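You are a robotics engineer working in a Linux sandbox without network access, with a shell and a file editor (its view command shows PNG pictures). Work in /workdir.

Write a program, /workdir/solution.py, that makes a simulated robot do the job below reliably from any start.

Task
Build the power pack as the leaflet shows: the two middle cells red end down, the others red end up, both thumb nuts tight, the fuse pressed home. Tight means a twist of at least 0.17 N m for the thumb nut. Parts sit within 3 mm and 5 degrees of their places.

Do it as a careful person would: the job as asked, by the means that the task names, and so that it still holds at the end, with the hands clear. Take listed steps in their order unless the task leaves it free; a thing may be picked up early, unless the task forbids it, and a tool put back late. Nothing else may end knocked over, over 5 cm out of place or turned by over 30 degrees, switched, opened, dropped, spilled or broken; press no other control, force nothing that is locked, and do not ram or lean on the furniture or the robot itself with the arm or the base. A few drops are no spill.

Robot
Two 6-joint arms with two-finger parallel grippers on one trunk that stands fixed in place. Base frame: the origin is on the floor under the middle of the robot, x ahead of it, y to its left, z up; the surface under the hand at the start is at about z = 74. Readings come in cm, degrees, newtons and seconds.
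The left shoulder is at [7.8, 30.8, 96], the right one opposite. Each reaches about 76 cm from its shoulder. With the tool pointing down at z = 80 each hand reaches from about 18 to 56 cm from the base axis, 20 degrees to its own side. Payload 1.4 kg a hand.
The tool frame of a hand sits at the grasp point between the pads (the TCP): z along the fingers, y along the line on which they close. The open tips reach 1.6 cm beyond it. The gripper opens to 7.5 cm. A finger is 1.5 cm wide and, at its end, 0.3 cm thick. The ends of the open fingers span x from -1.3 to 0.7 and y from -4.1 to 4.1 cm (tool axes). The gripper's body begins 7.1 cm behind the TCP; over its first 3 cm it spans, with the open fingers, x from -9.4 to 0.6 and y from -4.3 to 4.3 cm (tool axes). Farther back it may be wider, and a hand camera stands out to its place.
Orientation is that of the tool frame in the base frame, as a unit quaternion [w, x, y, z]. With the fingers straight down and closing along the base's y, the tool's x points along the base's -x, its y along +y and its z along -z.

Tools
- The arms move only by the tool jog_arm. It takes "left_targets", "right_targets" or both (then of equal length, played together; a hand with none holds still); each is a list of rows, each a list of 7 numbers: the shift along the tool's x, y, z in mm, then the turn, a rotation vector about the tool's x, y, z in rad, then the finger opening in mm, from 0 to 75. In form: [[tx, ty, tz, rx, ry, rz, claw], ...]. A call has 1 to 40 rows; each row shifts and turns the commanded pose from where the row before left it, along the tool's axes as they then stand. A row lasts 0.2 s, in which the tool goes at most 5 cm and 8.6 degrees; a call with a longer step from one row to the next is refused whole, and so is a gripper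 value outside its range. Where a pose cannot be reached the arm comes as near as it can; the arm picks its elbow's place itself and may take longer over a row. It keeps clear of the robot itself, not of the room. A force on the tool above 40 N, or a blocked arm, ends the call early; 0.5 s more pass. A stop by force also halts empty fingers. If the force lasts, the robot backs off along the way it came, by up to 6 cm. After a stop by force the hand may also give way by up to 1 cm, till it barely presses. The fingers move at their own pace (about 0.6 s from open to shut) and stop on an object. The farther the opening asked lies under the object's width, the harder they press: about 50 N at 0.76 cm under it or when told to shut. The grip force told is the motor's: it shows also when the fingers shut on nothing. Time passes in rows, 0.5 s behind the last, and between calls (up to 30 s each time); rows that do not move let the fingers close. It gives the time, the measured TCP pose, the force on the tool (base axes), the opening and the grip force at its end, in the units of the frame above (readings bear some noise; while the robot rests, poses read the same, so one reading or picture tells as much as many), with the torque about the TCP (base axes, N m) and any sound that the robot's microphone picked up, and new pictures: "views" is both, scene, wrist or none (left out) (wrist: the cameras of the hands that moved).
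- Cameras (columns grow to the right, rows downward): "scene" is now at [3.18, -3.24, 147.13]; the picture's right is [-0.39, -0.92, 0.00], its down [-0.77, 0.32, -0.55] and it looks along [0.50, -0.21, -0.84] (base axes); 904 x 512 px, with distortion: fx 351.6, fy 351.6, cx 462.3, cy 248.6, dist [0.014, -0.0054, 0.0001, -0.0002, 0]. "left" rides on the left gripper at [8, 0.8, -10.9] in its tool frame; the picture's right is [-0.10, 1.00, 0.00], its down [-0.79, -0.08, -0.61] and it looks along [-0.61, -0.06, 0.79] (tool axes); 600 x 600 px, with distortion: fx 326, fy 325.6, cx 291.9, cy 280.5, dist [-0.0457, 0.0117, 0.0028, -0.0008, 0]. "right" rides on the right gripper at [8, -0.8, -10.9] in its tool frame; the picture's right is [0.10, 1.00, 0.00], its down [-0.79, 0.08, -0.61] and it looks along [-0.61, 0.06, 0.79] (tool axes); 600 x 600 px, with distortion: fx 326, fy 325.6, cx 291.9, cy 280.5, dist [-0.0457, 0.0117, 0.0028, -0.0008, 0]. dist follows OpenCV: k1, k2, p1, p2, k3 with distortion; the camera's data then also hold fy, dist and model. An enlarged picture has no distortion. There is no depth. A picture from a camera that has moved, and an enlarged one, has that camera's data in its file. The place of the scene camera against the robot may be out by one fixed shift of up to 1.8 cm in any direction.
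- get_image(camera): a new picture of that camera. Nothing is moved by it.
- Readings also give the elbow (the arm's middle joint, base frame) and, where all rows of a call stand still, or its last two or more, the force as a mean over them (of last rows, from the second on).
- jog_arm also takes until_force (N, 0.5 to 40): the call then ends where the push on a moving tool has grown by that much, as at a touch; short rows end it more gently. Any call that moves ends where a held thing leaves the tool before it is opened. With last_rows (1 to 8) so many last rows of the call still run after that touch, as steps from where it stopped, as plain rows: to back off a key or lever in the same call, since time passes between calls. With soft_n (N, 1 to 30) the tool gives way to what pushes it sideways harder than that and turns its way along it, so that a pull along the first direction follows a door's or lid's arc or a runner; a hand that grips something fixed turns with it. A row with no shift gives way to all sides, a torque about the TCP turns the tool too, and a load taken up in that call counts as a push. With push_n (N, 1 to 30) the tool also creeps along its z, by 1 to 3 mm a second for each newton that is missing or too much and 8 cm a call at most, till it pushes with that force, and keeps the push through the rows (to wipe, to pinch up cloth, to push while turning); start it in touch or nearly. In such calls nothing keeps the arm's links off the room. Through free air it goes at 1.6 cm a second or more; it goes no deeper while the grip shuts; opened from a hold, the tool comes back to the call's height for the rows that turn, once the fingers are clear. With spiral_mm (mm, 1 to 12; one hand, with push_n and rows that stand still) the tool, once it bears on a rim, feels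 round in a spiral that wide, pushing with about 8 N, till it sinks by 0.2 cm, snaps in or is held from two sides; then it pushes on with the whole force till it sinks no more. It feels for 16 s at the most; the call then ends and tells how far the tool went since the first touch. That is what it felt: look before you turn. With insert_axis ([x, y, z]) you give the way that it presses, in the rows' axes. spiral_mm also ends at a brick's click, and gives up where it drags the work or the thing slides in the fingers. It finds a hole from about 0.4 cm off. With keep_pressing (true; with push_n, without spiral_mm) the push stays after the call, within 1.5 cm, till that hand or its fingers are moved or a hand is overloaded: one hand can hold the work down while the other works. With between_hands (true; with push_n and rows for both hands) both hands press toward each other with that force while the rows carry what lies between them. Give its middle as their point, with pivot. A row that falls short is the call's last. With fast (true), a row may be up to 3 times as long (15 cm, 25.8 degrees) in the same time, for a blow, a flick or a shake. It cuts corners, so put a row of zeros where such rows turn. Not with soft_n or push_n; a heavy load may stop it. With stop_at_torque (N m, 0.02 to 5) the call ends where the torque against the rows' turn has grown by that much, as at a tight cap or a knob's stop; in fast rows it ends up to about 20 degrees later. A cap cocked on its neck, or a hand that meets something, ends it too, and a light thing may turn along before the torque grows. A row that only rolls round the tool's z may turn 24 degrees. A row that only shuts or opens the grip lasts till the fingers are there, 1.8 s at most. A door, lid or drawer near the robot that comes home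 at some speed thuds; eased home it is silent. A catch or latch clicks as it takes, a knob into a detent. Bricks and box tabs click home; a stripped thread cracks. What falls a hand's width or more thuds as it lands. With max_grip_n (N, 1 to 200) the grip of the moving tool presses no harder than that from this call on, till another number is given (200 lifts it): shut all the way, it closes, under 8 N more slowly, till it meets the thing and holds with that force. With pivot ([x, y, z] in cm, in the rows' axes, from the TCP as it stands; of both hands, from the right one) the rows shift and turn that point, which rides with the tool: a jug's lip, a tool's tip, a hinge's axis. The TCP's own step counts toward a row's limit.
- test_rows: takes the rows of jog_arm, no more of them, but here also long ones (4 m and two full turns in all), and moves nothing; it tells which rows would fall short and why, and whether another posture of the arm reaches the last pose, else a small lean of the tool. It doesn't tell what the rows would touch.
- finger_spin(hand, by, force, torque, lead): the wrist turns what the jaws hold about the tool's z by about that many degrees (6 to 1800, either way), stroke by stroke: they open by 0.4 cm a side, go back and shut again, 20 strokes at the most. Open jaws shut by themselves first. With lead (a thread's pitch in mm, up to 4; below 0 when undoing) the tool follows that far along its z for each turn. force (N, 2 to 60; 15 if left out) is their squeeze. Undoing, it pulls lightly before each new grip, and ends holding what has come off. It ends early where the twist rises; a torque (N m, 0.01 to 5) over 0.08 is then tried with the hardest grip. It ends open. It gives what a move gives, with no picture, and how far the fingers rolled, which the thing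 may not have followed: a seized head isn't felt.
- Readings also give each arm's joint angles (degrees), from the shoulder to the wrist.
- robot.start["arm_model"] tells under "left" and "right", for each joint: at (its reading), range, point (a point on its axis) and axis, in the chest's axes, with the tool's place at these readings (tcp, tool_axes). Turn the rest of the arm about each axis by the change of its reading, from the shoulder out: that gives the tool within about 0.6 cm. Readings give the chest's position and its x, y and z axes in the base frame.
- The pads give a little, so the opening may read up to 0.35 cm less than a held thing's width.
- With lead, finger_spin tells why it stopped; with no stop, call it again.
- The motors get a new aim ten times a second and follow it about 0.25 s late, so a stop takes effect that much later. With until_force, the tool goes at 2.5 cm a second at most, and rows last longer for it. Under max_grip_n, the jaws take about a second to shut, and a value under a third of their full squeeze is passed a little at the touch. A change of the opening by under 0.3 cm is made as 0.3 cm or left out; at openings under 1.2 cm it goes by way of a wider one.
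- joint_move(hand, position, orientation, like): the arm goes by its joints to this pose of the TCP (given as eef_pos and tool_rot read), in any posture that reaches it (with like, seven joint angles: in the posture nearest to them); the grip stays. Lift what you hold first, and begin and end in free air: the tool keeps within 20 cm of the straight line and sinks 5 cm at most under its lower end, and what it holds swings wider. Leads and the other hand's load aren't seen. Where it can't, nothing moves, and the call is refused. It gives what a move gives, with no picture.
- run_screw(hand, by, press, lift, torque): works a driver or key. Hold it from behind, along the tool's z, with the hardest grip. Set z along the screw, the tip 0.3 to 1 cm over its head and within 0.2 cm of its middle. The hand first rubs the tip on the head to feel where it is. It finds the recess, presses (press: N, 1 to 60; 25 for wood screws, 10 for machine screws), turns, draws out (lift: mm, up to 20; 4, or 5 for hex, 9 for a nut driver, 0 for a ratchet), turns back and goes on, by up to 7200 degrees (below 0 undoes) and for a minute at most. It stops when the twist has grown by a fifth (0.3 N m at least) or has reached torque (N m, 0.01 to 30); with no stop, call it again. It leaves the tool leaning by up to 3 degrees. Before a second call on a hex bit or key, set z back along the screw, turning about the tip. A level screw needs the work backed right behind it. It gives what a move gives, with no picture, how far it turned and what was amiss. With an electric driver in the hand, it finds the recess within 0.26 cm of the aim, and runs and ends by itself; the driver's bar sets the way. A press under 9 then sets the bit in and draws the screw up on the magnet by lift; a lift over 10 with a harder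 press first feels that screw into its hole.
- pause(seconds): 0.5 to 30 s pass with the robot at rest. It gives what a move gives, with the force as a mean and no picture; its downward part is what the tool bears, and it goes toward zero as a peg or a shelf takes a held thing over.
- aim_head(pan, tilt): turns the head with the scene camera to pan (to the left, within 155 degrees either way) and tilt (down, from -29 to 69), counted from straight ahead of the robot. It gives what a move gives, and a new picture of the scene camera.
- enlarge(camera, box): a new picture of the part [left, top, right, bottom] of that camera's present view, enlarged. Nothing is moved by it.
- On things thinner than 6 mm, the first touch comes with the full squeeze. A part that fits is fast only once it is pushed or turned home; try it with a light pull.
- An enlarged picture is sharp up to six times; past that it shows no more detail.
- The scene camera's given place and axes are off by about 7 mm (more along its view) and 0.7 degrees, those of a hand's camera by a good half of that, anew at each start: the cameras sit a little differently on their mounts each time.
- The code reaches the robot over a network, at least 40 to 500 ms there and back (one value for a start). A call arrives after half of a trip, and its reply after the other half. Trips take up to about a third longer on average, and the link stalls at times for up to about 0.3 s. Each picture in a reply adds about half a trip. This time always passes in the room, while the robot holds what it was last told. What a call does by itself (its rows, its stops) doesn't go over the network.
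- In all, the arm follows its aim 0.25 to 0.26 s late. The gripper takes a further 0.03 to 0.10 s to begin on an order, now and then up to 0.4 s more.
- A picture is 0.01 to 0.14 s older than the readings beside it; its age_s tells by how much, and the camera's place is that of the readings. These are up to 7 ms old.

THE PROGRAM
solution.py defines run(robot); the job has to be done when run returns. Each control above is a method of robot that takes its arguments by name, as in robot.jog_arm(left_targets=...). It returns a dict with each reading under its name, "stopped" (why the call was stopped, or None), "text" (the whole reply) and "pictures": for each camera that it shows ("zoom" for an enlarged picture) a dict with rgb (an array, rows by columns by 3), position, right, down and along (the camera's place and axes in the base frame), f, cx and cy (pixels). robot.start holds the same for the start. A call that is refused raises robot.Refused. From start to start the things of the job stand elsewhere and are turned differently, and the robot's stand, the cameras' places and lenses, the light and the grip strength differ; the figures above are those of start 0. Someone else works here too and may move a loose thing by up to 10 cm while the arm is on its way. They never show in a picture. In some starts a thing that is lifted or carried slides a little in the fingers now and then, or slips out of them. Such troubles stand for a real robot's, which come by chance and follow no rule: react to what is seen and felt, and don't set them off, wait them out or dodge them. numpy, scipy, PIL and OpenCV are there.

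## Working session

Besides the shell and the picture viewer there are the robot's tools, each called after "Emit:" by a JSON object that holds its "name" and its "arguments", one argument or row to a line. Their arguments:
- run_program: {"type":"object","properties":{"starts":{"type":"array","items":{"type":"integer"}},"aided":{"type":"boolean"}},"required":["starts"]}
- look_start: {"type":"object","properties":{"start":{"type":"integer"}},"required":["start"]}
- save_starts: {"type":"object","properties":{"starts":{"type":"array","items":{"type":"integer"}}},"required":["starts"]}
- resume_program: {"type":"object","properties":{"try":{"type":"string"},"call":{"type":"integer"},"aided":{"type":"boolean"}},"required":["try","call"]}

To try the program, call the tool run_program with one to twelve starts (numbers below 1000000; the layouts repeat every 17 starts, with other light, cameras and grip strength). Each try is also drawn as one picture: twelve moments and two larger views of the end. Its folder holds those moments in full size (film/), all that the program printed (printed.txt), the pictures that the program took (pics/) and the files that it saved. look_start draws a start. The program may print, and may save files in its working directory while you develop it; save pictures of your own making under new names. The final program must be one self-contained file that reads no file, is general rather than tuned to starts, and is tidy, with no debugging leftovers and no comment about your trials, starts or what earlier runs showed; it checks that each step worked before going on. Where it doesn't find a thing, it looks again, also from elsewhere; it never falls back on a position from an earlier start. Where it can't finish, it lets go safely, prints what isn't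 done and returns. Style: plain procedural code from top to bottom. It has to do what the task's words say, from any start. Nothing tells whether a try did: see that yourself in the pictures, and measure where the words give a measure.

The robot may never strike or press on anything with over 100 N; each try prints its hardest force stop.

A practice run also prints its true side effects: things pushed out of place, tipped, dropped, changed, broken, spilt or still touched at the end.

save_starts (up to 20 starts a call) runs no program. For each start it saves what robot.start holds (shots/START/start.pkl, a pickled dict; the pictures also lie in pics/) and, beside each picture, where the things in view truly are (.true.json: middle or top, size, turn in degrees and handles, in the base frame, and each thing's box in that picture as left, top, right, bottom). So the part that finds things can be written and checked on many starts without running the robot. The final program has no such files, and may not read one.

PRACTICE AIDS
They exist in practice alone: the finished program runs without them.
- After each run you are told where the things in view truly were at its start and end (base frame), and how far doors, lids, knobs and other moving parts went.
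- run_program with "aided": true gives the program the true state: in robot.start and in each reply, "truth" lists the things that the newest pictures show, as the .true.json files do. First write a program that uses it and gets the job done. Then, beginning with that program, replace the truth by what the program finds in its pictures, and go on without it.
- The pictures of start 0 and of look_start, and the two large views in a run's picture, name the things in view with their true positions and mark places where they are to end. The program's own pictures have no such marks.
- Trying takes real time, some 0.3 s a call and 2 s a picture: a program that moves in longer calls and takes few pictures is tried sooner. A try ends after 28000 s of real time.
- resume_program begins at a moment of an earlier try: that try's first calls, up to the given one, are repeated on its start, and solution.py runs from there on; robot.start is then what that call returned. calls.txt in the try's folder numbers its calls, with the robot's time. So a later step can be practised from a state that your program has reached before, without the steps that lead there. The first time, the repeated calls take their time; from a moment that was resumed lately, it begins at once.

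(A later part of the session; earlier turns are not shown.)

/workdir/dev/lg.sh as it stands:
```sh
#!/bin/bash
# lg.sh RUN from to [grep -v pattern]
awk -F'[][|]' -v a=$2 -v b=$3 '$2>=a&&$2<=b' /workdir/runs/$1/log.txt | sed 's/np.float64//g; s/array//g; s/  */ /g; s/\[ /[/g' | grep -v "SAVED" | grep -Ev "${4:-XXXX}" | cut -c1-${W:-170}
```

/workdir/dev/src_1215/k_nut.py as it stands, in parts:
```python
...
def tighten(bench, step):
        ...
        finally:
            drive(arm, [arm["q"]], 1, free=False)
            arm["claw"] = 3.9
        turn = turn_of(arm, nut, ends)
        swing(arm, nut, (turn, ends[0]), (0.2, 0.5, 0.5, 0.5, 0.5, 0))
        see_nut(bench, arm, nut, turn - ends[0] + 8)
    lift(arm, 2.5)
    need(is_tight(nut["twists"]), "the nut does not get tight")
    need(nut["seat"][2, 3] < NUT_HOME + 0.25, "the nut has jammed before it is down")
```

View /workdir/runs/054_start30/film.png

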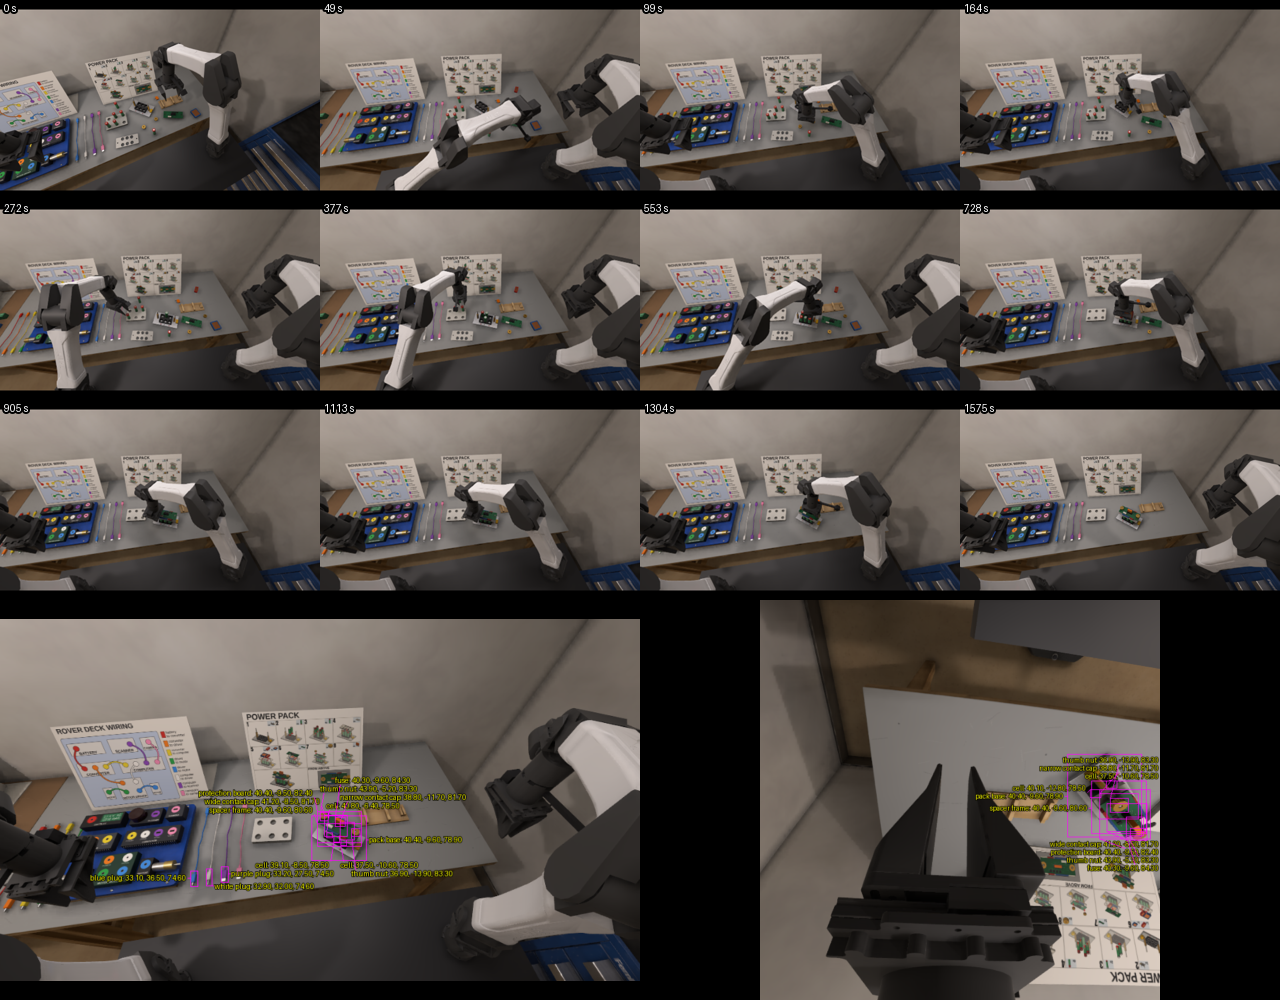

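```bash
cd /workdir/dev; W=200 ./lg.sh 054_start30 140 200; for s in 28 29 30 33; do grep "nut left" ../runs/054_start$s/log.txt | grep -v "\[\]" | cut -c1-140; grep SEAT ../runs/054_start$s/log.txt | cut -c1-100 | tail -n 8; done
```

```text
[140|377] locate cell True [0.87] moved [-0.06 0.25 -0.12] turn [1.19 1.74 0.78] at [48.34 7.25 74.07]
[140|377] locate cell True [0.83, 0.46] moved [-0.06 0.21 -0.08] turn [0.33 1.82 1.15] at [48.75 11.86 74.11]
[142|382] grasp left cell lean 10 miss [0.03 0.07 0.07 -0.17 0.06 -0.15] w 1.7 q [-28. 58. 58. 56. -4. -22.]
[144|385] hold cell score [0.71, 0.93] change [0.03 -0.05 -0.11 -0.72 -0.59 0.19] vs grip [0.06 -0.05 -0.04 -0.72 -0.54 0.19] w 1.7
[144|385] > renew_aim left
[146|392] > renew_aim left
[148|393] hold cell score [0.87, 0.9] change [-0. -0. 0. -0. -0. 0.] vs grip [0.06 -0.05 -0.04 -0.72 -0.54 0.19] w 1.7
[148|393] pack score [0.86] change [0.02 -0.1 0.08 -0.01 -0.74 -0.82]
[151|399] hold cell score [0.89, 0.95] change [0.07 0. -0.06 0.16 -0.33 0.13] vs grip [0.13 -0.05 -0.09 -0.56 -0.87 0.32] w 1.7
[151|399] pack score [0.74] change [-0.1 0.02 0.04 0.05 -0.34 -0.08]
[152|402] ENTER outer cell 2 [0 0] True [0.07 -0. 0.62 0.1 0.01 -0.02] [2.7, -2.2, 0.4]
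[153|405] SINK True [0.08 -0.05 -0.19 0.2 -0.06 -0.1 ] [-2.3, 3.2, 0.5]
[156|409] pack score [0.82] change [0.12 -0.04 -0.02 -0.03 0.47 0.03]
[156|409] SEAT cell [-0.11 0. -0.2 ] tilt 2.4 [0.82, 0.96]
[156|409] == seat_part outer cell 3
[156|409] > pick_up cell left
[158|416] locate cell True [0.92] moved [-0.16 -0.01 -0.07] turn [0.45 1.18 0.82] at [48.59 11.85 74.05]
[160|421] grasp left cell lean 20 miss [0.15 0.09 0.18 -0.45 0.48 0.05] w 1.7 q [-24. 45. 82. 39. -9. -31.]
[162|423] hold cell score [0.44, 0.92] change [0.05 -0.05 -0.18 -0.93 -2.1 0.36] vs grip [0.19 -0.05 0. -0.93 -1.62 0.35] w 1.7
[162|423] TROUBLE a place is out of the left arm's reach
[162|423] at travel < bring < place_part < seat_part < persist
[162|423] > clear_hands
[165|429] > renew_aim right
[166|430] > renew_aim left
[168|436] > survey
[173|437] locate board True [0.92] moved [0.01 -0.01 -0.02] turn [-0.2 -0.04 -0.09] at [34.44 -24.28 74.25]
[173|437] locate rest True [0.93] moved [-0.01 0. 0.01] turn [0.18 0.29 0.17] at [45.94 -28.12 73.98]
[173|437] locate wide cap True [0.93] moved [-0.02 0.03 0.06] turn [-0.18 0.07 0.1 ] at [29.61 -39.41 74.11]
[173|437] locate narrow cap True [0.98] moved [0.01 -0.01 -0.01] turn [-0.02 0.01 0. ] at [62. -37.19 73.99]
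[173|437] locate cell True [0.93] moved [0.01 0.03 0. ] turn [0.1 -0.14 3.37] at [56.69 9.21 74.19]
[173|437] locate holder True [1.0] moved [-0.29 0.06 0.09] turn [0.11 0.18 -0.78] at [45.65 11.92 74.15]
[173|437] locate frame True [1.0] moved [-0.01 -0. 0.03] turn [0.07 0.03 -0.01] at [30.54 8.63 74.05]
[173|437] locate fuse True [0.88] moved [0.04 -0.02 -0.07] turn [-0.04 -0.01 0.06] at [52.87 -17.59 74.38]
[173|437] locate nut True [0.9] moved [0.21 0. -0.08] turn [-0.06 0.08 2.88] at [28.12 -21.07 73.94]
[173|437] locate nut True [0.95] moved [0.16 -0.02 0.03] turn [0.09 -0.2 -3.33] at [37.31 -35.05 74.04]
[173|437] found [] missing []
[173|437] TROUBLE a place is out of the left arm's reach
[173|437] at travel < bring < place_part < seat_part < persist
[173|437] > clear_hands
[175|443] > renew_aim right
[176|444] > renew_aim left
[177|445] > survey
[182|446] locate board True [0.92] moved [0.01 -0.01 -0.02] turn [-0.22 -0.08 -0.12] at [34.44 -24.28 74.25]
[182|446] locate rest True [0.93] moved [0. -0. 0.] turn [0.2 0.25 0.15] at [45.95 -28.13 73.97]
[182|446] locate wide cap True [0.91] moved [-0.04 0.06 0.12] turn [-0.04 0.02 0. ] at [29.59 -39.38 74.16]
[182|446] locate narrow cap True [0.99] moved [0.01 -0.01 -0.01] turn [-0.02 -0.01 -0. ] at [62. -37.19 73.98]
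[182|446] locate cell True [0.93] moved [0.01 0.03 -0. ] turn [0.12 -0.15 3.54] at [56.69 9.21 74.19]
[182|446] locate holder True [1.0] moved [-0.29 0.06 0.09] turn [0.11 0.19 -0.78] at [45.65 11.92 74.16]
[182|446] locate frame True [1.0] moved [-0.01 -0. 0.03] turn [0.07 0.03 -0.01] at [30.54 8.63 74.05]
[182|446] locate fuse True [0.88] moved [0.04 -0.02 -0.06] turn [0.02 0.03 0.07] at [52.87 -17.59 74.38]
[182|446] locate nut True [0.91] moved [0.22 0. -0.08] turn [-0.07 -0. 3.59] at [28.12 -21.07 73.94]
[182|446] locate nut True [0.97] moved [0.14 -0.01 0.06] turn [0.06 -0.24 -3.44] at [37.29 -35.04 74.06]
[182|446] found [] missing []
[182|446] > put_down left
[184|454] hold cell score [0.91, 0.92] change [0. 0. -0. -0. -0. 0.] vs grip [0.19 -0.05 0. -0.93 -1.62 0.35] w 1.7
[187|461] > pick_up cell right
[189|471] > renew_aim right
[191|472] locate cell True [0.9] moved [-0.15 0.09 0.31] turn [-0.48 0.89 -0.44] at [37.7 18.16 74.09]
[196|484] grasp right cell lean 30 miss [-0.27 0.01 -0.1 -0.03 -0.21 0.14] w 1.7 q [58. 60. 57. 35. 6. 11.]
[198|487] hold cell score [0.28, 0.81] change [0.05 0.03 -0.23 -0.1 -0.53 0.11] vs grip [-0.22 0.03 -0.32 -0.1 -0.73 0.11] w 1.7
[198|487] > renew_aim right
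[430|957]   nut left 0.001 [ 40.79 -11.38] -123.4 [0.18, 0.14, 0.15, 0.26, 0.25, 0.32]
[535|1241]   nut left -0.035 [ 41.64 -11.7 ] -132.3 [0.25, 0.29, 0.32]
[227|500]  SEAT cell [ 0.38  0.03 -0.25] tilt 0.5 [0.7, 0.7, 0.84]
[252|548]  SEAT frame [ 0.01  0.02 -0.03] tilt 0.4 [0.6, 0.6, 0.8]
[272|586]  SEAT wide cap [0.02 0.01 0.03] tilt 0.5 [0.77, 0.86]
[299|632]  SEAT narrow cap [0.04 0.01 0.03] tilt 0.1 [0.79, 0.95]
[322|674]  SEAT board [-0.01 -0.01  0.  ] tilt 0.6 [0.73, 0.97, 0.97, 1.0, 1.0, 0.69]
[354|732]  SEAT nut [ 0.13 -0.01  0.09] tilt 0.6 [0.78, 0.66]
[453|998]  SEAT nut [ 0.04  0.01 -0.01] tilt 2.5 [0.64, 0.65, 0.28, 0.7]
[599|1375]  SEAT fuse [0.16 0.04 0.16] tilt 1.4 [0.72, 0.96]
[267|595] > pick_up nut left
[376|902]   nut left -0.042 [32.81  0.18] -115.9 [0.23, 0.3, 0.35]
[480|1192]   nut left 0.031 [32.63  0.14] -115.1 [0.14, 0.23, 0.25, 0.27, 0.32]
[180|422]  SEAT cell [-0.03  0.03 -0.13] tilt 2.3 [0.76, 0.93]
[201|462]  SEAT frame [-0.02  0.02  0.04] tilt 0.3 [0.81, 0.94]
[219|500]  SEAT wide cap [-0.02  0.03  0.  ] tilt 0.3 [0.73, 0.78, 0.62, 0.78]
[241|542]  SEAT narrow cap [-0.06  0.03 -0.03] tilt 0.6 [0.82, 0.98]
[267|595]  SEAT board [-0.03  0.01 -0.03] tilt 0.3 [0.76, 0.87, 0.88, 0.8, 0.8, 0.6]
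[291|647]  SEAT nut [-0.06 -0.01  0.14] tilt 0.9 [0.78, 0.82]
[397|944]  SEAT nut [0.02 0.01 0.01] tilt 1.4 [0.73, 0.7]
[517|1275]  SEAT fuse [-0.1   0.02  0.1 ] tilt 0.3 [0.76, 0.99]
[449|1113]   nut left -0.050 [38.65 -7.69] -112.2 [0.23, 0.36, 0.27]
[556|1438]   nut left -0.016 [ 39.38 -10.26] -129.4 [0.24, 0.32, 0.37]
[230|553]  SEAT cell [-0.03  0.06 -0.25] tilt 2.8 [0.73, 0.91]
[255|611]  SEAT frame [-0.03  0.02 -0.05] tilt 0.4 [0.79, 0.95]
[273|655]  SEAT wide cap [0.02 0.   0.04] tilt 0.4 [0.87, 0.85]
[321|763]  SEAT narrow cap [0.02 0.07 0.03] tilt 0.3 [0.76, 0.94]
[347|818]  SEAT board [0.03 0.   0.01] tilt 0.5 [0.8, 0.95, 0.94, 0.94, 0.94, 0.64]
[368|859]  SEAT nut [ 0.03 -0.02  0.07] tilt 1.2 [0.79, 0.75]
[469|1158]  SEAT nut [-0.02 -0.03  0.12] tilt 0.2 [0.65, 0.65, 0.34, 0.75, 0.74]
[608|1565]  SEAT fuse [0.11 0.01 0.13] tilt 0.5 [0.74, 0.97]
[348|836]   nut left 0.134 [36.91 -6.86] -167.7 [0.2, 0.3, 0.28]
[450|1117]   nut left 0.069 [37.26 -7.14] -177.4 [0.24, 0.33, 0.35]
[175|402]  SEAT cell [ 0.24 -0.04 -0.19] tilt 3.4 [0.77, 0.95]
[198|454]  SEAT frame [-0.02  0.02  0.01] tilt 0.2 [0.76, 0.64, 0.37]
[216|488]  SEAT wide cap [0.02 0.   0.04] tilt 0.2 [0.79, 0.85]
[236|526]  SEAT narrow cap [0.   0.   0.02] tilt 0.8 [0.89, 0.9]
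[262|575]  SEAT board [-0.02 -0.01 -0.02] tilt 0.4 [0.77, 0.85, 0.85, 0.9, 0.9, 0.61]
[281|616]  SEAT nut [ 0.08 -0.09  0.22] tilt 0.3 [0.7, 0.7, 0.35, 0.35, 0.6]
[374|886]  SEAT nut [0.08 0.03 0.05] tilt 1.2 [0.82, 0.85]
[490|1199]  SEAT fuse [ 0.09 -0.01  0.05] tilt 0.1 [0.68, 0.68, 0.49, 0.39, 0.97]
```

```bash
cd /workdir/dev; for d in ../runs/04[4-9]* ../runs/054*; do echo -n "$(basename $d): "; grep "nut left" $d/log.txt 2>/dev/null | grep -v "\[\]" | awk '{printf "%s ", $4}'; echo -n " | "; grep "SEAT nut" $d/log.txt 2>/dev/null| sed 's/.*\[\(.*\)\] tilt.*/\1/' | awk '{printf "%s ", $3}'; echo; done; grep "nut left" ../runs/054_start33/log.txt | cut -c1-100; ls ../runs/054_start33/d*_34[0-9].jpg ../runs/054_start33/d*_28[0-9].jpg
```

```text
044_start52: 0.077 0.172  | -0. 0.09 
044_start53: nut 0.135 nut -0.043  | 0.03 -0.03 
044_start57: nut  | 
044_start58: 0.025 0.117  | 0.03 -0.07 
044_start59: 0.024 0.018  | -0.05 0.03 
044_start61: 0.036 0.018  | -0.03 -0.14 
045_start11:  | 
045_start12: nut  | 
046_start13:  | 
046_start16:  | 
047_start11:  | 
047_start12: nut  | 
048_start11:  | 
049_start12:  | 
054_start28: 0.001 -0.035  | 0.09 -0.01 
054_start29: nut -0.042 0.031  | 0.14 0.01 
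054_start30: -0.050 -0.016  | 0.07 0.12 
054_start33: 0.134 0.069  | 0.22 0.05 
[283|626]   nut left 0.710 [37.23 -7.78] -160.1 []
[289|645]   nut left 0.601 [37.34 -7.88] -159.7 []
[294|664]   nut left 0.546 [37.36 -7.82] -159.6 []
[299|682]   nut left 0.482 [37.37 -7.76] -159.3 []
[304|700]   nut left 0.454 [37.43 -7.81] -159.1 []
[309|718]   nut left 0.397 [37.39 -7.83] -159.2 []
[314|736]   nut left 0.324 [37.4  -7.74] -158.9 []
[319|754]   nut left 0.291 [37.4  -7.77] -159.0 []
[325|774]   nut left 0.240 [37.43 -7.75] -158.9 []
[334|800]   nut left 0.147 [37.44 -7.72] -158.6 []
[348|836]   nut left 0.134 [36.91 -6.86] -167.7 [0.2, 0.3, 0.28]
[376|894]   nut left 0.604 [36.82 -6.64] -167.5 []
[382|914]   nut left 0.565 [36.89 -6.66] -168.0 []
[387|931]   nut left 0.509 [36.84 -6.63] -168.0 []
[392|948]   nut left 0.406 [36.88 -6.57] -168.5 []
[397|966]   nut left 0.391 [36.95 -6.64] -168.6 []
[403|986]   nut left 0.305 [36.89 -6.59] -168.8 []
[408|1004]   nut left 0.262 [36.9  -6.55] -168.7 []
[414|1024]   nut left 0.217 [36.91 -6.56] -169.0 []
[425|1054]   nut left 0.141 [36.92 -6.52] -169.1 []
[437|1086]   nut left 0.073 [36.95 -6.55] -169.5 []
[450|1117]   nut left 0.069 [37.26 -7.14] -177.4 [0.24, 0.33, 0.35]
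../runs/054_start33/d064_281.jpg
../runs/054_start33/d065_283.jpg
../runs/054_start33/d066_289.jpg
../runs/054_start33/d075_348.jpg
```

```bash
cd /workdir/dev; W=170 ./lg.sh 054_start33 334 349;  W=170 ./lg.sh 054_start33 437 451; W=170 ./lg.sh 054_start28 420 431
```

```text
[334|800] pack score [0.64, 0.64, 0.64] change [-0. -0. -0. 0.02 0.07 0.01]
[334|800] nut left 0.147 [37.44 -7.72] -158.6 []
[336|806] swing [156. 186.] P 6 at 185.5 w 2.3 off [-0.22 0.04 0.02] [0.0, -0.4, 5.2] T 0.01
[337|809] swing [186. 216.] P 6 at 215.3 w 2.3 off [-0.18 0.06 0.05] [2.0, 0.8, 5.3] T 0.02
[338|812] swing [216. 246.] P 6 at 245.3 w 2.3 off [-0.2 0.08 0.07] [5.1, 3.7, 6.6] T -0.04
[339|815] swing [246. 276.] P 6 at 275.4 w 2.3 off [-0.13 0.13 0.06] [3.9, 3.1, 6.5] T 0.0
[340|818] swing [276. 306.] P 6 at 304.9 w 2.3 off [-0.09 0.01 0.09] [-2.6, -1.7, 5.3] T 0.09
[341|821] swing [306. 336.] P 6 at 333.7 w 2.3 off [0.14 -0.19 0.1 ] [5.0, 2.4, 7.1] T 0.2
[342|823] swing [336. 336.] P 16 at 334.1 w 2.3 off [0.15 -0.23 0.35] [1.5, 0.7, 14.4] T 0.17
[343|825] swing [336. 336.] P 26 at 334.5 w 2.3 off [0.17 -0.26 0.55] [-2.3, 0.3, 23.2] T 0.17
[344|827] swing [336. 340.] P 26 at 337.1 w 2.3 off [0.18 -0.29 0.58] [-5.1, -3.1, 21.8] T 0.3
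[345|829] swing [340. 344.] P 26 at 340.9 w 2.3 off [0.17 -0.31 0.59] [-5.1, -3.9, 21.8] T 0.28
[347|836] swing [341. 156.] P 0.0 at 155.5 w 3.89 off [-0.24 -0.14 0.05] [2.4, 1.4, 0.2] T -0.01
[348|836] pack score [0.7] change [0. -0. -0.01 0.05 0.03 0.04]
[348|836] nut left 0.134 [36.91 -6.86] -167.7 [0.2, 0.3, 0.28]
[349|839] == seat_part thumb nut 2
[349|839] > pick_up nut right
[437|1086] pack score [0.76] change [-0. -0. -0. 0.01 0. -0.01]
[437|1086] nut left 0.073 [36.95 -6.55] -169.5 []
[439|1090] swing [180. 210.] P 6 at 209.6 w 2.14 off [-0.28 0.09 0.01] [-1.0, 0.1, 6.6] T 0.02
[440|1093] swing [210. 240.] P 6 at 239.7 w 2.14 off [-0.17 0.13 0.01] [0.8, 2.2, 5.7] T 0.01
[441|1096] swing [240. 270.] P 6 at 269.5 w 2.14 off [-0.08 0.17 0.04] [1.8, 2.7, 5.2] T 0.01
[442|1099] swing [270. 300.] P 6 at 298.8 w 2.14 off [0.04 0.13 0.06] [1.8, 3.5, 5.3] T 0.05
[443|1102] swing [300. 330.] P 6 at 327.7 w 2.14 off [-0.12 0.01 0.05] [-0.4, 0.1, 5.1] T 0.24
[444|1104] swing [330. 330.] P 16 at 328.2 w 2.14 off [-0.11 -0. 0.19] [0.4, 0.4, 15.0] T 0.18
[445|1106] swing [330. 330.] P 26 at 328.3 w 2.14 off [-0.1 -0. 0.33] [2.8, 3.2, 22.6] T 0.2
[446|1108] swing [330. 334.] P 26 at 331.0 w 2.14 off [-0.07 -0.01 0.37] [-1.8, -2.1, 22.3] T 0.33
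[447|1111] swing [334. 338.] P 26 at 334.8 w 2.14 off [-0.08 -0.02 0.38] [-0.9, -1.5, 22.6] T 0.35
[449|1117] swing [334. 180.] P 0.0 at 179.5 w 3.93 off [-0.21 -0.06 0.06] [0.3, 0.2, 0.2] T 0.0
[450|1117] pack score [0.76] change [-0. 0. 0. 0. 0.04 -0.02]
[450|1117] nut left 0.069 [37.26 -7.14] -177.4 [0.24, 0.33, 0.35]
[451|1120] == seat_part fuse
[451|1120] > pick_up fuse right
[451|1120] > renew_aim right
[420|936] swing [364. 394.] P 6 at 392.8 w 2.22 off [0.04 -0.02 -0.05] [4.7, 2.3, 5.6] T 0.18
[421|938] swing [394. 394.] P 16 at 393.1 w 2.22 off [0.04 -0.05 0.08] [2.1, 1.2, 15.7] T 0.1
[422|940] swing [394. 394.] P 26 at 393.1 w 2.18 off [0.08 -0.11 0.26] [1.1, 1.3, 24.6] T 0.13
[423|942] swing [394. 398.] P 26 at 396.5 w 2.18 off [0.05 -0.1 0.26] [-6.3, -3.2, 23.2] T 0.14
[424|944] swing [398. 402.] P 26 at 400.1 w 2.18 off [0.05 -0.1 0.28] [-4.7, -2.6, 23.8] T 0.15
[425|946] swing [402. 406.] P 26 at 403.5 w 2.18 off [0.05 -0.12 0.27] [1.3, -0.7, 24.5] T 0.26
[426|948] swing [406. 410.] P 26 at 407.5 w 2.18 off [0.03 -0.09 0.26] [-5.2, -2.9, 22.1] T 0.25
[427|950] swing [410. 414.] P 26 at 411.0 w 2.18 off [0.03 -0.11 0.25] [-2.6, -1.3, 22.4] T 0.32
[429|957] swing [411. 244.] P 0.0 at 244.1 w 3.89 off [0.06 -0.05 0.06] [2.0, 1.2, 0.2] T -0.04
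[430|957] pack score [0.64, 0.64, 0.34, 0.33] change [-0. 0. -0. 0.03 -0. 0.03]
[430|957] nut left 0.001 [40.79 -11.38] -123.4 [0.18, 0.14, 0.15, 0.26, 0.25, 0.32]
[431|961] == seat_part thumb nut 2
[431|961] > pick_up nut right
[431|961] > renew_aim right
```

```bash
cd /workdir/dev; sed -i 's/NUT_HOME + 0.25, "the nut has jammed/NUT_HOME + 0.33, "the nut has jammed/' src/k_nut.py; grep -n "jammed" src/k_nut.py; cat src/a_math.py src/d_kin.py src/e_arm.py
```

```text
114:    need(nut["seat"][2, 3] < NUT_HOME + 0.33, "the nut has jammed before it is down")
import contextlib
import functools
import itertools

import numpy as np
import cv2
from scipy.optimize import least_squares
from scipy.spatial import ConvexHull
from scipy.spatial.transform import Rotation

UP = np.array([0.0, 0.0, 1.0])
TABLE = 74.0


# ----------------------------------------------------------------------------- poses (cm, degrees)

def rot(v):
    return cv2.Rodrigues(np.array(v, float).reshape(3, 1))[0]


def rotvec(R):
    return Rotation.from_matrix(R).as_rotvec()


def rx(degrees):
    c, s = np.cos(np.radians(degrees)), np.sin(np.radians(degrees))
    return np.array([[1, 0, 0], [0, c, -s], [0, s, c]])


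def ry(degrees):
    c, s = np.cos(np.radians(degrees)), np.sin(np.radians(degrees))
    return np.array([[c, 0, s], [0, 1, 0], [-s, 0, c]])


def rz(degrees):
    c, s = np.cos(np.radians(degrees)), np.sin(np.radians(degrees))
    return np.array([[c, -s, 0], [s, c, 0], [0, 0, 1]])


def pose(R=None, p=(0, 0, 0)):
    T = np.eye(4)
    if R is not None:
        T[:3, :3] = R
    T[:3, 3] = p
    return T


def inv(T):
    return pose(T[:3, :3].T, -T[:3, :3].T @ T[:3, 3])


def rigid(T):
    """A pose freed of rounding errors."""
    return pose(rot(rotvec(T[:3, :3])), T[:3, 3])


def move_points(T, points):
    return np.asarray(points, float) @ T[:3, :3].T + T[:3, 3]


def lifted(T, height, up=UP):
    return pose(p=height * up) @ T


def unit(v):
    return v / np.maximum(np.linalg.norm(v, axis=-1, keepdims=True), 1e-9)


# ----------------------------------------------------------------------------- the arms' geometry
# Joint angles are counted as on the right arm, with the wrist's sideways joint from its middle.
# The true angles are the readings plus OFFSET, which is found by calibration.

SIDE = {"left": 1, "right": -1}
OTHER = {"left": "right", "right": "left"}
LOW = np.array([-120, -60, 28, -86, -84, -115.0])
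HIGH = np.array([120, 112, 171, 86, 84, 115.0])
OFFSET = {hand: np.zeros(6) for hand in SIDE}
AXES = (2, 1, 1, 1, 0, 2)


def link_frames(hand, q):
    """The frames of the six joints and of the tool."""
    steps = [pose(rz(q[0]), (6, 30 * SIDE[hand], 96)), pose(ry(q[1]), (2, 0, 0)), pose(ry(q[2]), (0, 0, 26.4)),
             pose(ry(q[3]), (-6, 0, 24.5)), pose(rx(q[4]), (0, 0, 7.4)), pose(rz(q[5])), pose(p=(4.4, 0, 16.625))]
    frames = [steps[0]]
    for step in steps[1:]:
        frames.append(frames[-1] @ step)
    return frames


def forward(hand, q):
    return link_frames(hand, q)[-1]


def jacobian(hand, q):
    """The tool's shift (cm) and turn (degrees) in base axes for a degree of each joint."""
    frames = link_frames(hand, q)
    axes = np.array([F[:3, a] for F, a in zip(frames, AXES)])
    arms = frames[-1][:3, 3] - np.array([F[:3, 3] for F in frames[:6]])
    return np.r_[np.radians(np.cross(axes, arms).T), axes.T]


def inverse(hand, T):
    """The joint angles for a tool pose, or None where it is too far."""
    wrist = T[:3, 3] - T[:3, :3] @ (4.4, 0, 16.625) - (6, 30 * SIDE[hand], 96)
    q1 = np.degrees(np.arctan2(wrist[1], wrist[0]))
    M = rz(-q1) @ T[:3, :3]
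    pitch = np.degrees(np.arctan2(M[0, 2], M[2, 2])) % 360
    q5 = np.degrees(np.arcsin(np.clip(-M[1, 2], -1, 1)))
    N = (ry(pitch) @ rx(q5)).T @ M
    out = np.hypot(wrist[0], wrist[1]) - 2 - 7.4 * np.sin(np.radians(pitch))
    up = wrist[2] - 7.4 * np.cos(np.radians(pitch))
    forearm = np.hypot(24.5, 6)
    c = (out ** 2 + up ** 2 - 26.4 ** 2 - forearm ** 2) / (2 * 26.4 * forearm)
    if abs(c) > 1:
        return None
    bend = np.arccos(c)
    q2 = np.degrees(np.arctan2(out, up) - np.arctan2(forearm * np.sin(bend), 26.4 + forearm * c))
    q3 = np.degrees(bend + np.arctan2(6, 24.5))
    return np.array([q1, q2, q3, pitch - q2 - q3, q5, np.degrees(np.arctan2(N[1, 0], N[0, 0]))])


def room(hand, T):
    """How many degrees the joints keep from their limits at a tool pose; negative where it is out of reach."""
    q = inverse(hand, T)
    return -90.0 if q is None else float(np.minimum(q - OFFSET[hand] - LOW, HIGH + OFFSET[hand] - q).min())


def pointing(yaw, lean=0.0):
    """The tool pointing down with its camera toward -x, its tip leaning away from the camera, then turned by yaw."""
    return rz(yaw) @ ry(180 - lean)


def read_pose(reply, hand):
    w, x, y, z = reply[hand + "_tool_rot"]
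    return pose(Rotation.from_quat([x, y, z, w]).as_matrix(), reply[hand + "_eef_pos"])


# ----------------------------------------------------------------------------- driving the arms
# The joints lag behind their aim by a band of friction. Every move leads each joint by that band,
# and ends by taking the lead away, so that the arm does not creep on.

BAND = np.array([0.35, 0.72, 0.72, 0.62, 0.68, 0.62])
LAG = np.array([0.05, 0.1, 0.08, 0.17, 0.17, 0.17])
STIFFNESS = np.array([1.4, 1.4, 1.4, 0.175, 0.175, 0.12])
ROW_TIME = 0.2


class Trouble(Exception):
    """A step did not go as planned."""


def need(fact, trouble):
    if not fact:
        raise Trouble(trouble)


def make_arm(robot, hand):
    """An arm's state: its true joint angles q, its aim in the readings' terms, how far it sags, and what it holds."""
    read, lens = inverse(hand, read_pose(robot.start, hand)), robot.start["pictures"][hand]
    mount = inv(read_pose(robot.start, hand)) @ camera_frame(lens)
    return dict(robot=robot, hand=hand, q=read, aim=read, offset=OFFSET[hand], band=BAND.copy(), sag=np.zeros(6),
                lens=lens, mount=mount, given_mount=mount, claw=7.5, claw_told=7.5, width=robot.start[hand + "_grip_width"], held=None)


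def tool(arm):
    return forward(arm["hand"], arm["q"])


def take_reply(arm, reply):
    read = inverse(arm["hand"], read_pose(reply, arm["hand"]))
    if read is None:
        read = np.array(reply[arm["hand"] + "_joint angles"])[[0, 1, 3, 4, 5, 6]] - (0, 0, 0, 0, 90, 0)
        read[[0, 4, 5]] *= -SIDE[arm["hand"]]
    arm.update(q=read + arm["offset"], width=reply[arm["hand"] + "_grip_width"], reply=reply)
    arm["snap_heard"] = arm.get("snap_heard") or "snap" in reply["text"]


def send(arm, aims, **options):
    """Sends a series of joint aims as rows, after one for the fingers if they are to move. Gives why the arm stopped early, or None."""
    hand, rows, ends, last = arm["hand"], [], [], arm["aim"]
    stride = 3 if options.get("fast") else 1
    for aim in [last] * (arm["claw"] != arm["claw_told"]) + list(aims):
        d = difference(forward(hand, last), forward(hand, aim))
        n = int(max(np.linalg.norm(d[:3]) / 4.8, np.degrees(np.linalg.norm(d[3:])) / 8.3) / stride) + 1
        for k in range(n):
            d = difference(*(forward(hand, last + (aim - last) * j / n) for j in (k, k + 1)))
            rows.append([*(10 * d[:3]).tolist(), *d[3:].tolist(), 10 * float(arm["claw"])])
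        ends += between(last, aim, n)
        last = aim
    for first in range(0, len(rows), 40):
        arm.update(aim=ends[first:first + 40][-1], claw_told=arm["claw"])
        reply = arm["robot"].jog_arm(**{hand + "_targets": rows[first:first + 40]}, views="none", **options)
        take_reply(arm, reply)
        stopped = reply["stopped"] or ("it fell short" if "out of reach" in reply["text"] else None)
        if stopped:
            take_reply(arm, arm["robot"].pause(seconds=0.8))
            arm["aim"] = arm["q"] - arm["offset"] - arm["sag"]
            return stopped
    return None


def drive(arm, path, wait=2, free=True, press=0.0, **options):
    """Follows joint angles, one set to a row, bearing straight down with press newtons.

    In free air, the miss at the end is learnt from."""
    path = np.r_[[arm["q"]], path]
    load = -press * np.degrees(jacobian(arm["hand"], path[-1])[2]) / 100 / STIFFNESS
    speed = np.gradient(np.r_[path, path[-1:]], axis=0)[:-1] / ROW_TIME
    speed[[0, -1]] = 0
    way, run, aims = np.zeros(6), np.zeros(6), []
    for k, q in enumerate(path):
        step = path[min(k + 1, len(path) - 1)] - path[max(k - 1, 0)]
        turned = (abs(step) > 0.04) & (np.sign(step) != way)
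        way = np.where(turned, np.sign(step), way)
        run = np.where(turned, 0, run) + abs(q - path[max(k - 1, 0)])
        band = arm["band"] + (0, 0.95 * max(np.sin(np.radians(q[1])), 0), 0, 0, 0, 0)
        aims.append(q + way * band + LAG * speed[k])
    stopped = send(arm, np.array(aims + aims[-1:] * wait + [path[-1]]) + load - arm["offset"] - arm["sag"], **options)
    if free and not stopped:
        lost = arm["q"] - path[-1]
        arm["aim"] = arm["aim"] + np.where(abs(lost) > 4, lost, 0)
        miss = np.where(run > 0.7, arm["q"] - path[-1], 0).clip(-0.8, 0.8)
        arm["sag"] = np.clip(arm["sag"] + 0.6 * miss, -3, 3)
        arm["band"] = np.clip(arm["band"] - 0.1 * way * miss, 0.6 * BAND, 1.6 * BAND)
    need(not has_lost(arm) and "left the tool" not in str(stopped), "something has slipped out of the %s hand" % arm["hand"])
    return stopped


def has_lost(arm):
    """Whether the fingers have shut further than what they were holding would let them."""
    return arm["held"] and arm["width"] < max(arm["grip"]["width"] - 0.7, 0.35)


def renew_aim(arm):
    """Makes the place where an arm stands its aim. Rows only tell changes, so the aim as reckoned here may drift."""
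    hand, reply = arm["hand"], arm["reply"]
    with contextlib.suppress(arm["robot"].Refused):
        arm["reply"] = arm["robot"].joint_move(hand=hand, position=list(reply[hand + "_eef_pos"]),
                                               orientation=list(reply[hand + "_tool_rot"]), like=list(reply[hand + "_joint angles"]))
        arm.update(aim=arm["q"] - arm["offset"], sag=np.zeros(6))
        take_reply(arm, arm["reply"])


def between(a, b, n=None):
    """Joint angles on the way from a to b, without a."""
    n = n or int(abs(b - a).max() / 3) + 1
    return [a + (b - a) * k / n for k in range(1, n + 1)]


def straight(hand, A, B):
    """Joint angles along a straight line between two tool poses, or None where it leaves the arm's reach."""
    d = difference(A, B)
    n = int(max(np.linalg.norm(d[:3]), np.degrees(np.linalg.norm(d[3:])) / 3)) + 1
    path = [inverse(hand, nudge(A, d * k / n)) for k in range(1, n + 1)]
    return None if any(q is None for q in path) else path


def paced(arm, path, speed):
    """One set of joint angles to a row along a path, easing in and out of speed (cm/s)."""
    path = np.r_[[arm["q"]], path]
    poses = [forward(arm["hand"], q) for q in path]
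    steps = np.array([difference(A, B) for A, B in zip(poses, poses[1:])])
    rows = np.max([np.linalg.norm(steps[:, :3], axis=1) / (speed * ROW_TIME),
                   np.degrees(np.linalg.norm(steps[:, 3:], axis=1)) / min(7.2, 0.7 * speed),
                   abs(np.diff(path, axis=0)).max(1) / 9], axis=0)
    done = np.r_[0, np.cumsum(rows + 1e-6)]
    n = int(done[-1] + 2.6)
    pace = np.minimum(1, np.minimum(np.arange(n) + 1.2, np.arange(n)[::-1] + 0.7) / 2.2)
    return np.array([np.interp(np.cumsum(pace) / pace.sum() * done[-1], done, joint) for joint in path.T]).T


def set_fingers(arm, opening):
    arm["claw"] = float(np.clip(opening, 0, 7.5))
    send(arm, [arm["aim"]])


def steering(arm, goal):
    """The changes of the turret, shoulder, wrist and roll that take the held part to the place and heading of goal.

    Also gives the part's shift for a degree of each joint."""
    T, J, used = tool(arm) @ arm["hold"], jacobian(arm["hand"], arm["q"]), [0, 1, 3, 5]
    shift = J[:3] + np.cross(np.radians(J[3:].T), T[:3, 3] - tool(arm)[:3, 3]).T
    miss = np.r_[goal[:3, 3] - T[:3, 3], np.degrees(rotvec(goal[:3, :3] @ T[:3, :3].T))[2]]
    change = np.zeros(6)
    change[used] = np.linalg.solve(np.r_[shift, J[5:]][:, used], miss)
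    return change, shift


def trim(arm, goal, span, within):
    """Sets the joints so that lowering the shoulder alone takes the held part, out to span, to the pose goal.

    Joints stick when they are moved by a little, so those that are off back away and come in afresh.
    Tells whether any had to."""
    change, shift = steering(arm, goal)
    sideways = np.linalg.norm(shift - np.outer(shift[:, 1], shift[2] / shift[2, 1]), axis=0)
    off = abs(change) * (sideways + (0, 0, 0, 0, 0, np.radians(span))) > within
    if off.any():
        there = arm["q"] + off * change
        away = there + off * (0.9, 0, 0, np.copysign(1.7, shift[2, 3]), 0, 1.4)
        drive(arm, between(arm["q"], away, 2) + [away] + between(away, there, 4))
    return off.any()


def dip(arm, goal, depth):
    """Lowers the shoulder alone, until the held part is by depth below the pose goal."""
    change, shift = steering(arm, goal)
    drive(arm, between(arm["q"], arm["q"] + (0, change[1] - depth / shift[2, 1], 0, 0, 0, 0), 4), free=False)


def hover(arm, T, height):
    """Goes to where the shoulder alone lowers the tool by height to T. The turret has play, so it comes from one side."""
    q = inverse(arm["hand"], T)
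    need(q is not None, "a place is out of the %s arm's reach" % arm["hand"])
    q[1] += height / jacobian(arm["hand"], q)[2, 1]
    away = q + (0.9, -1.2, 0, 0, 0, 0)
    drive(arm, [*paced(arm, between(arm["q"], away), 6), *between(away, q, 4)])


# ----------------------------------------------------------------------------- room for the hands

def body_of(solids):
    """Solids gathered for distance tests."""
    points, planes = [], []
    for s in solids:
        edges = s["edges"][:, :3]
        points.append(move_points(s["frame"], edges[::1 + len(edges) // 110]))
        planes.append(s["planes"] * (1, 1, 1, -1) @ inv(s["frame"]))
    sizes = np.array([len(p) for p in planes])
    return dict(points=np.concatenate(points), planes=np.concatenate(planes), starts=np.cumsum(sizes) - sizes)


def outside(body, points):
    """How far the nearest of the points lies outside a body; a little less than that by its corners."""
    if not len(points):
        return np.inf
    heights = body["planes"][:, :3] @ points.T + body["planes"][:, 3:]
    return float(np.maximum.reduceat(heights, body["starts"]).min())


@functools.lru_cache(200)
def hand_solids(opening):
    return fingers(opening) + PALM + WRIST


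@functools.lru_cache(200)
def hand_body(opening):
    return body_of(hand_solids(opening))


def moved(body, T):
    points = move_points(T, body["points"])
    return dict(body, points=points, planes=body["planes"] @ inv(T), low=points.min(0), high=points.max(0))


def gap(body, obstacles, enough=3.0):
    """The room between a body and other bodies, counted no further than enough."""
    for other in obstacles:
        if enough > 0 and (other["low"] < body["high"] + enough).all() and (other["high"] > body["low"] - enough).all():
            for a, b in ((body, other), (other, body)):
                near = ((b["points"] > a["low"] - enough) & (b["points"] < a["high"] + enough)).all(1)
                enough = min(enough, outside(a, b["points"][near]))
    return enough
```

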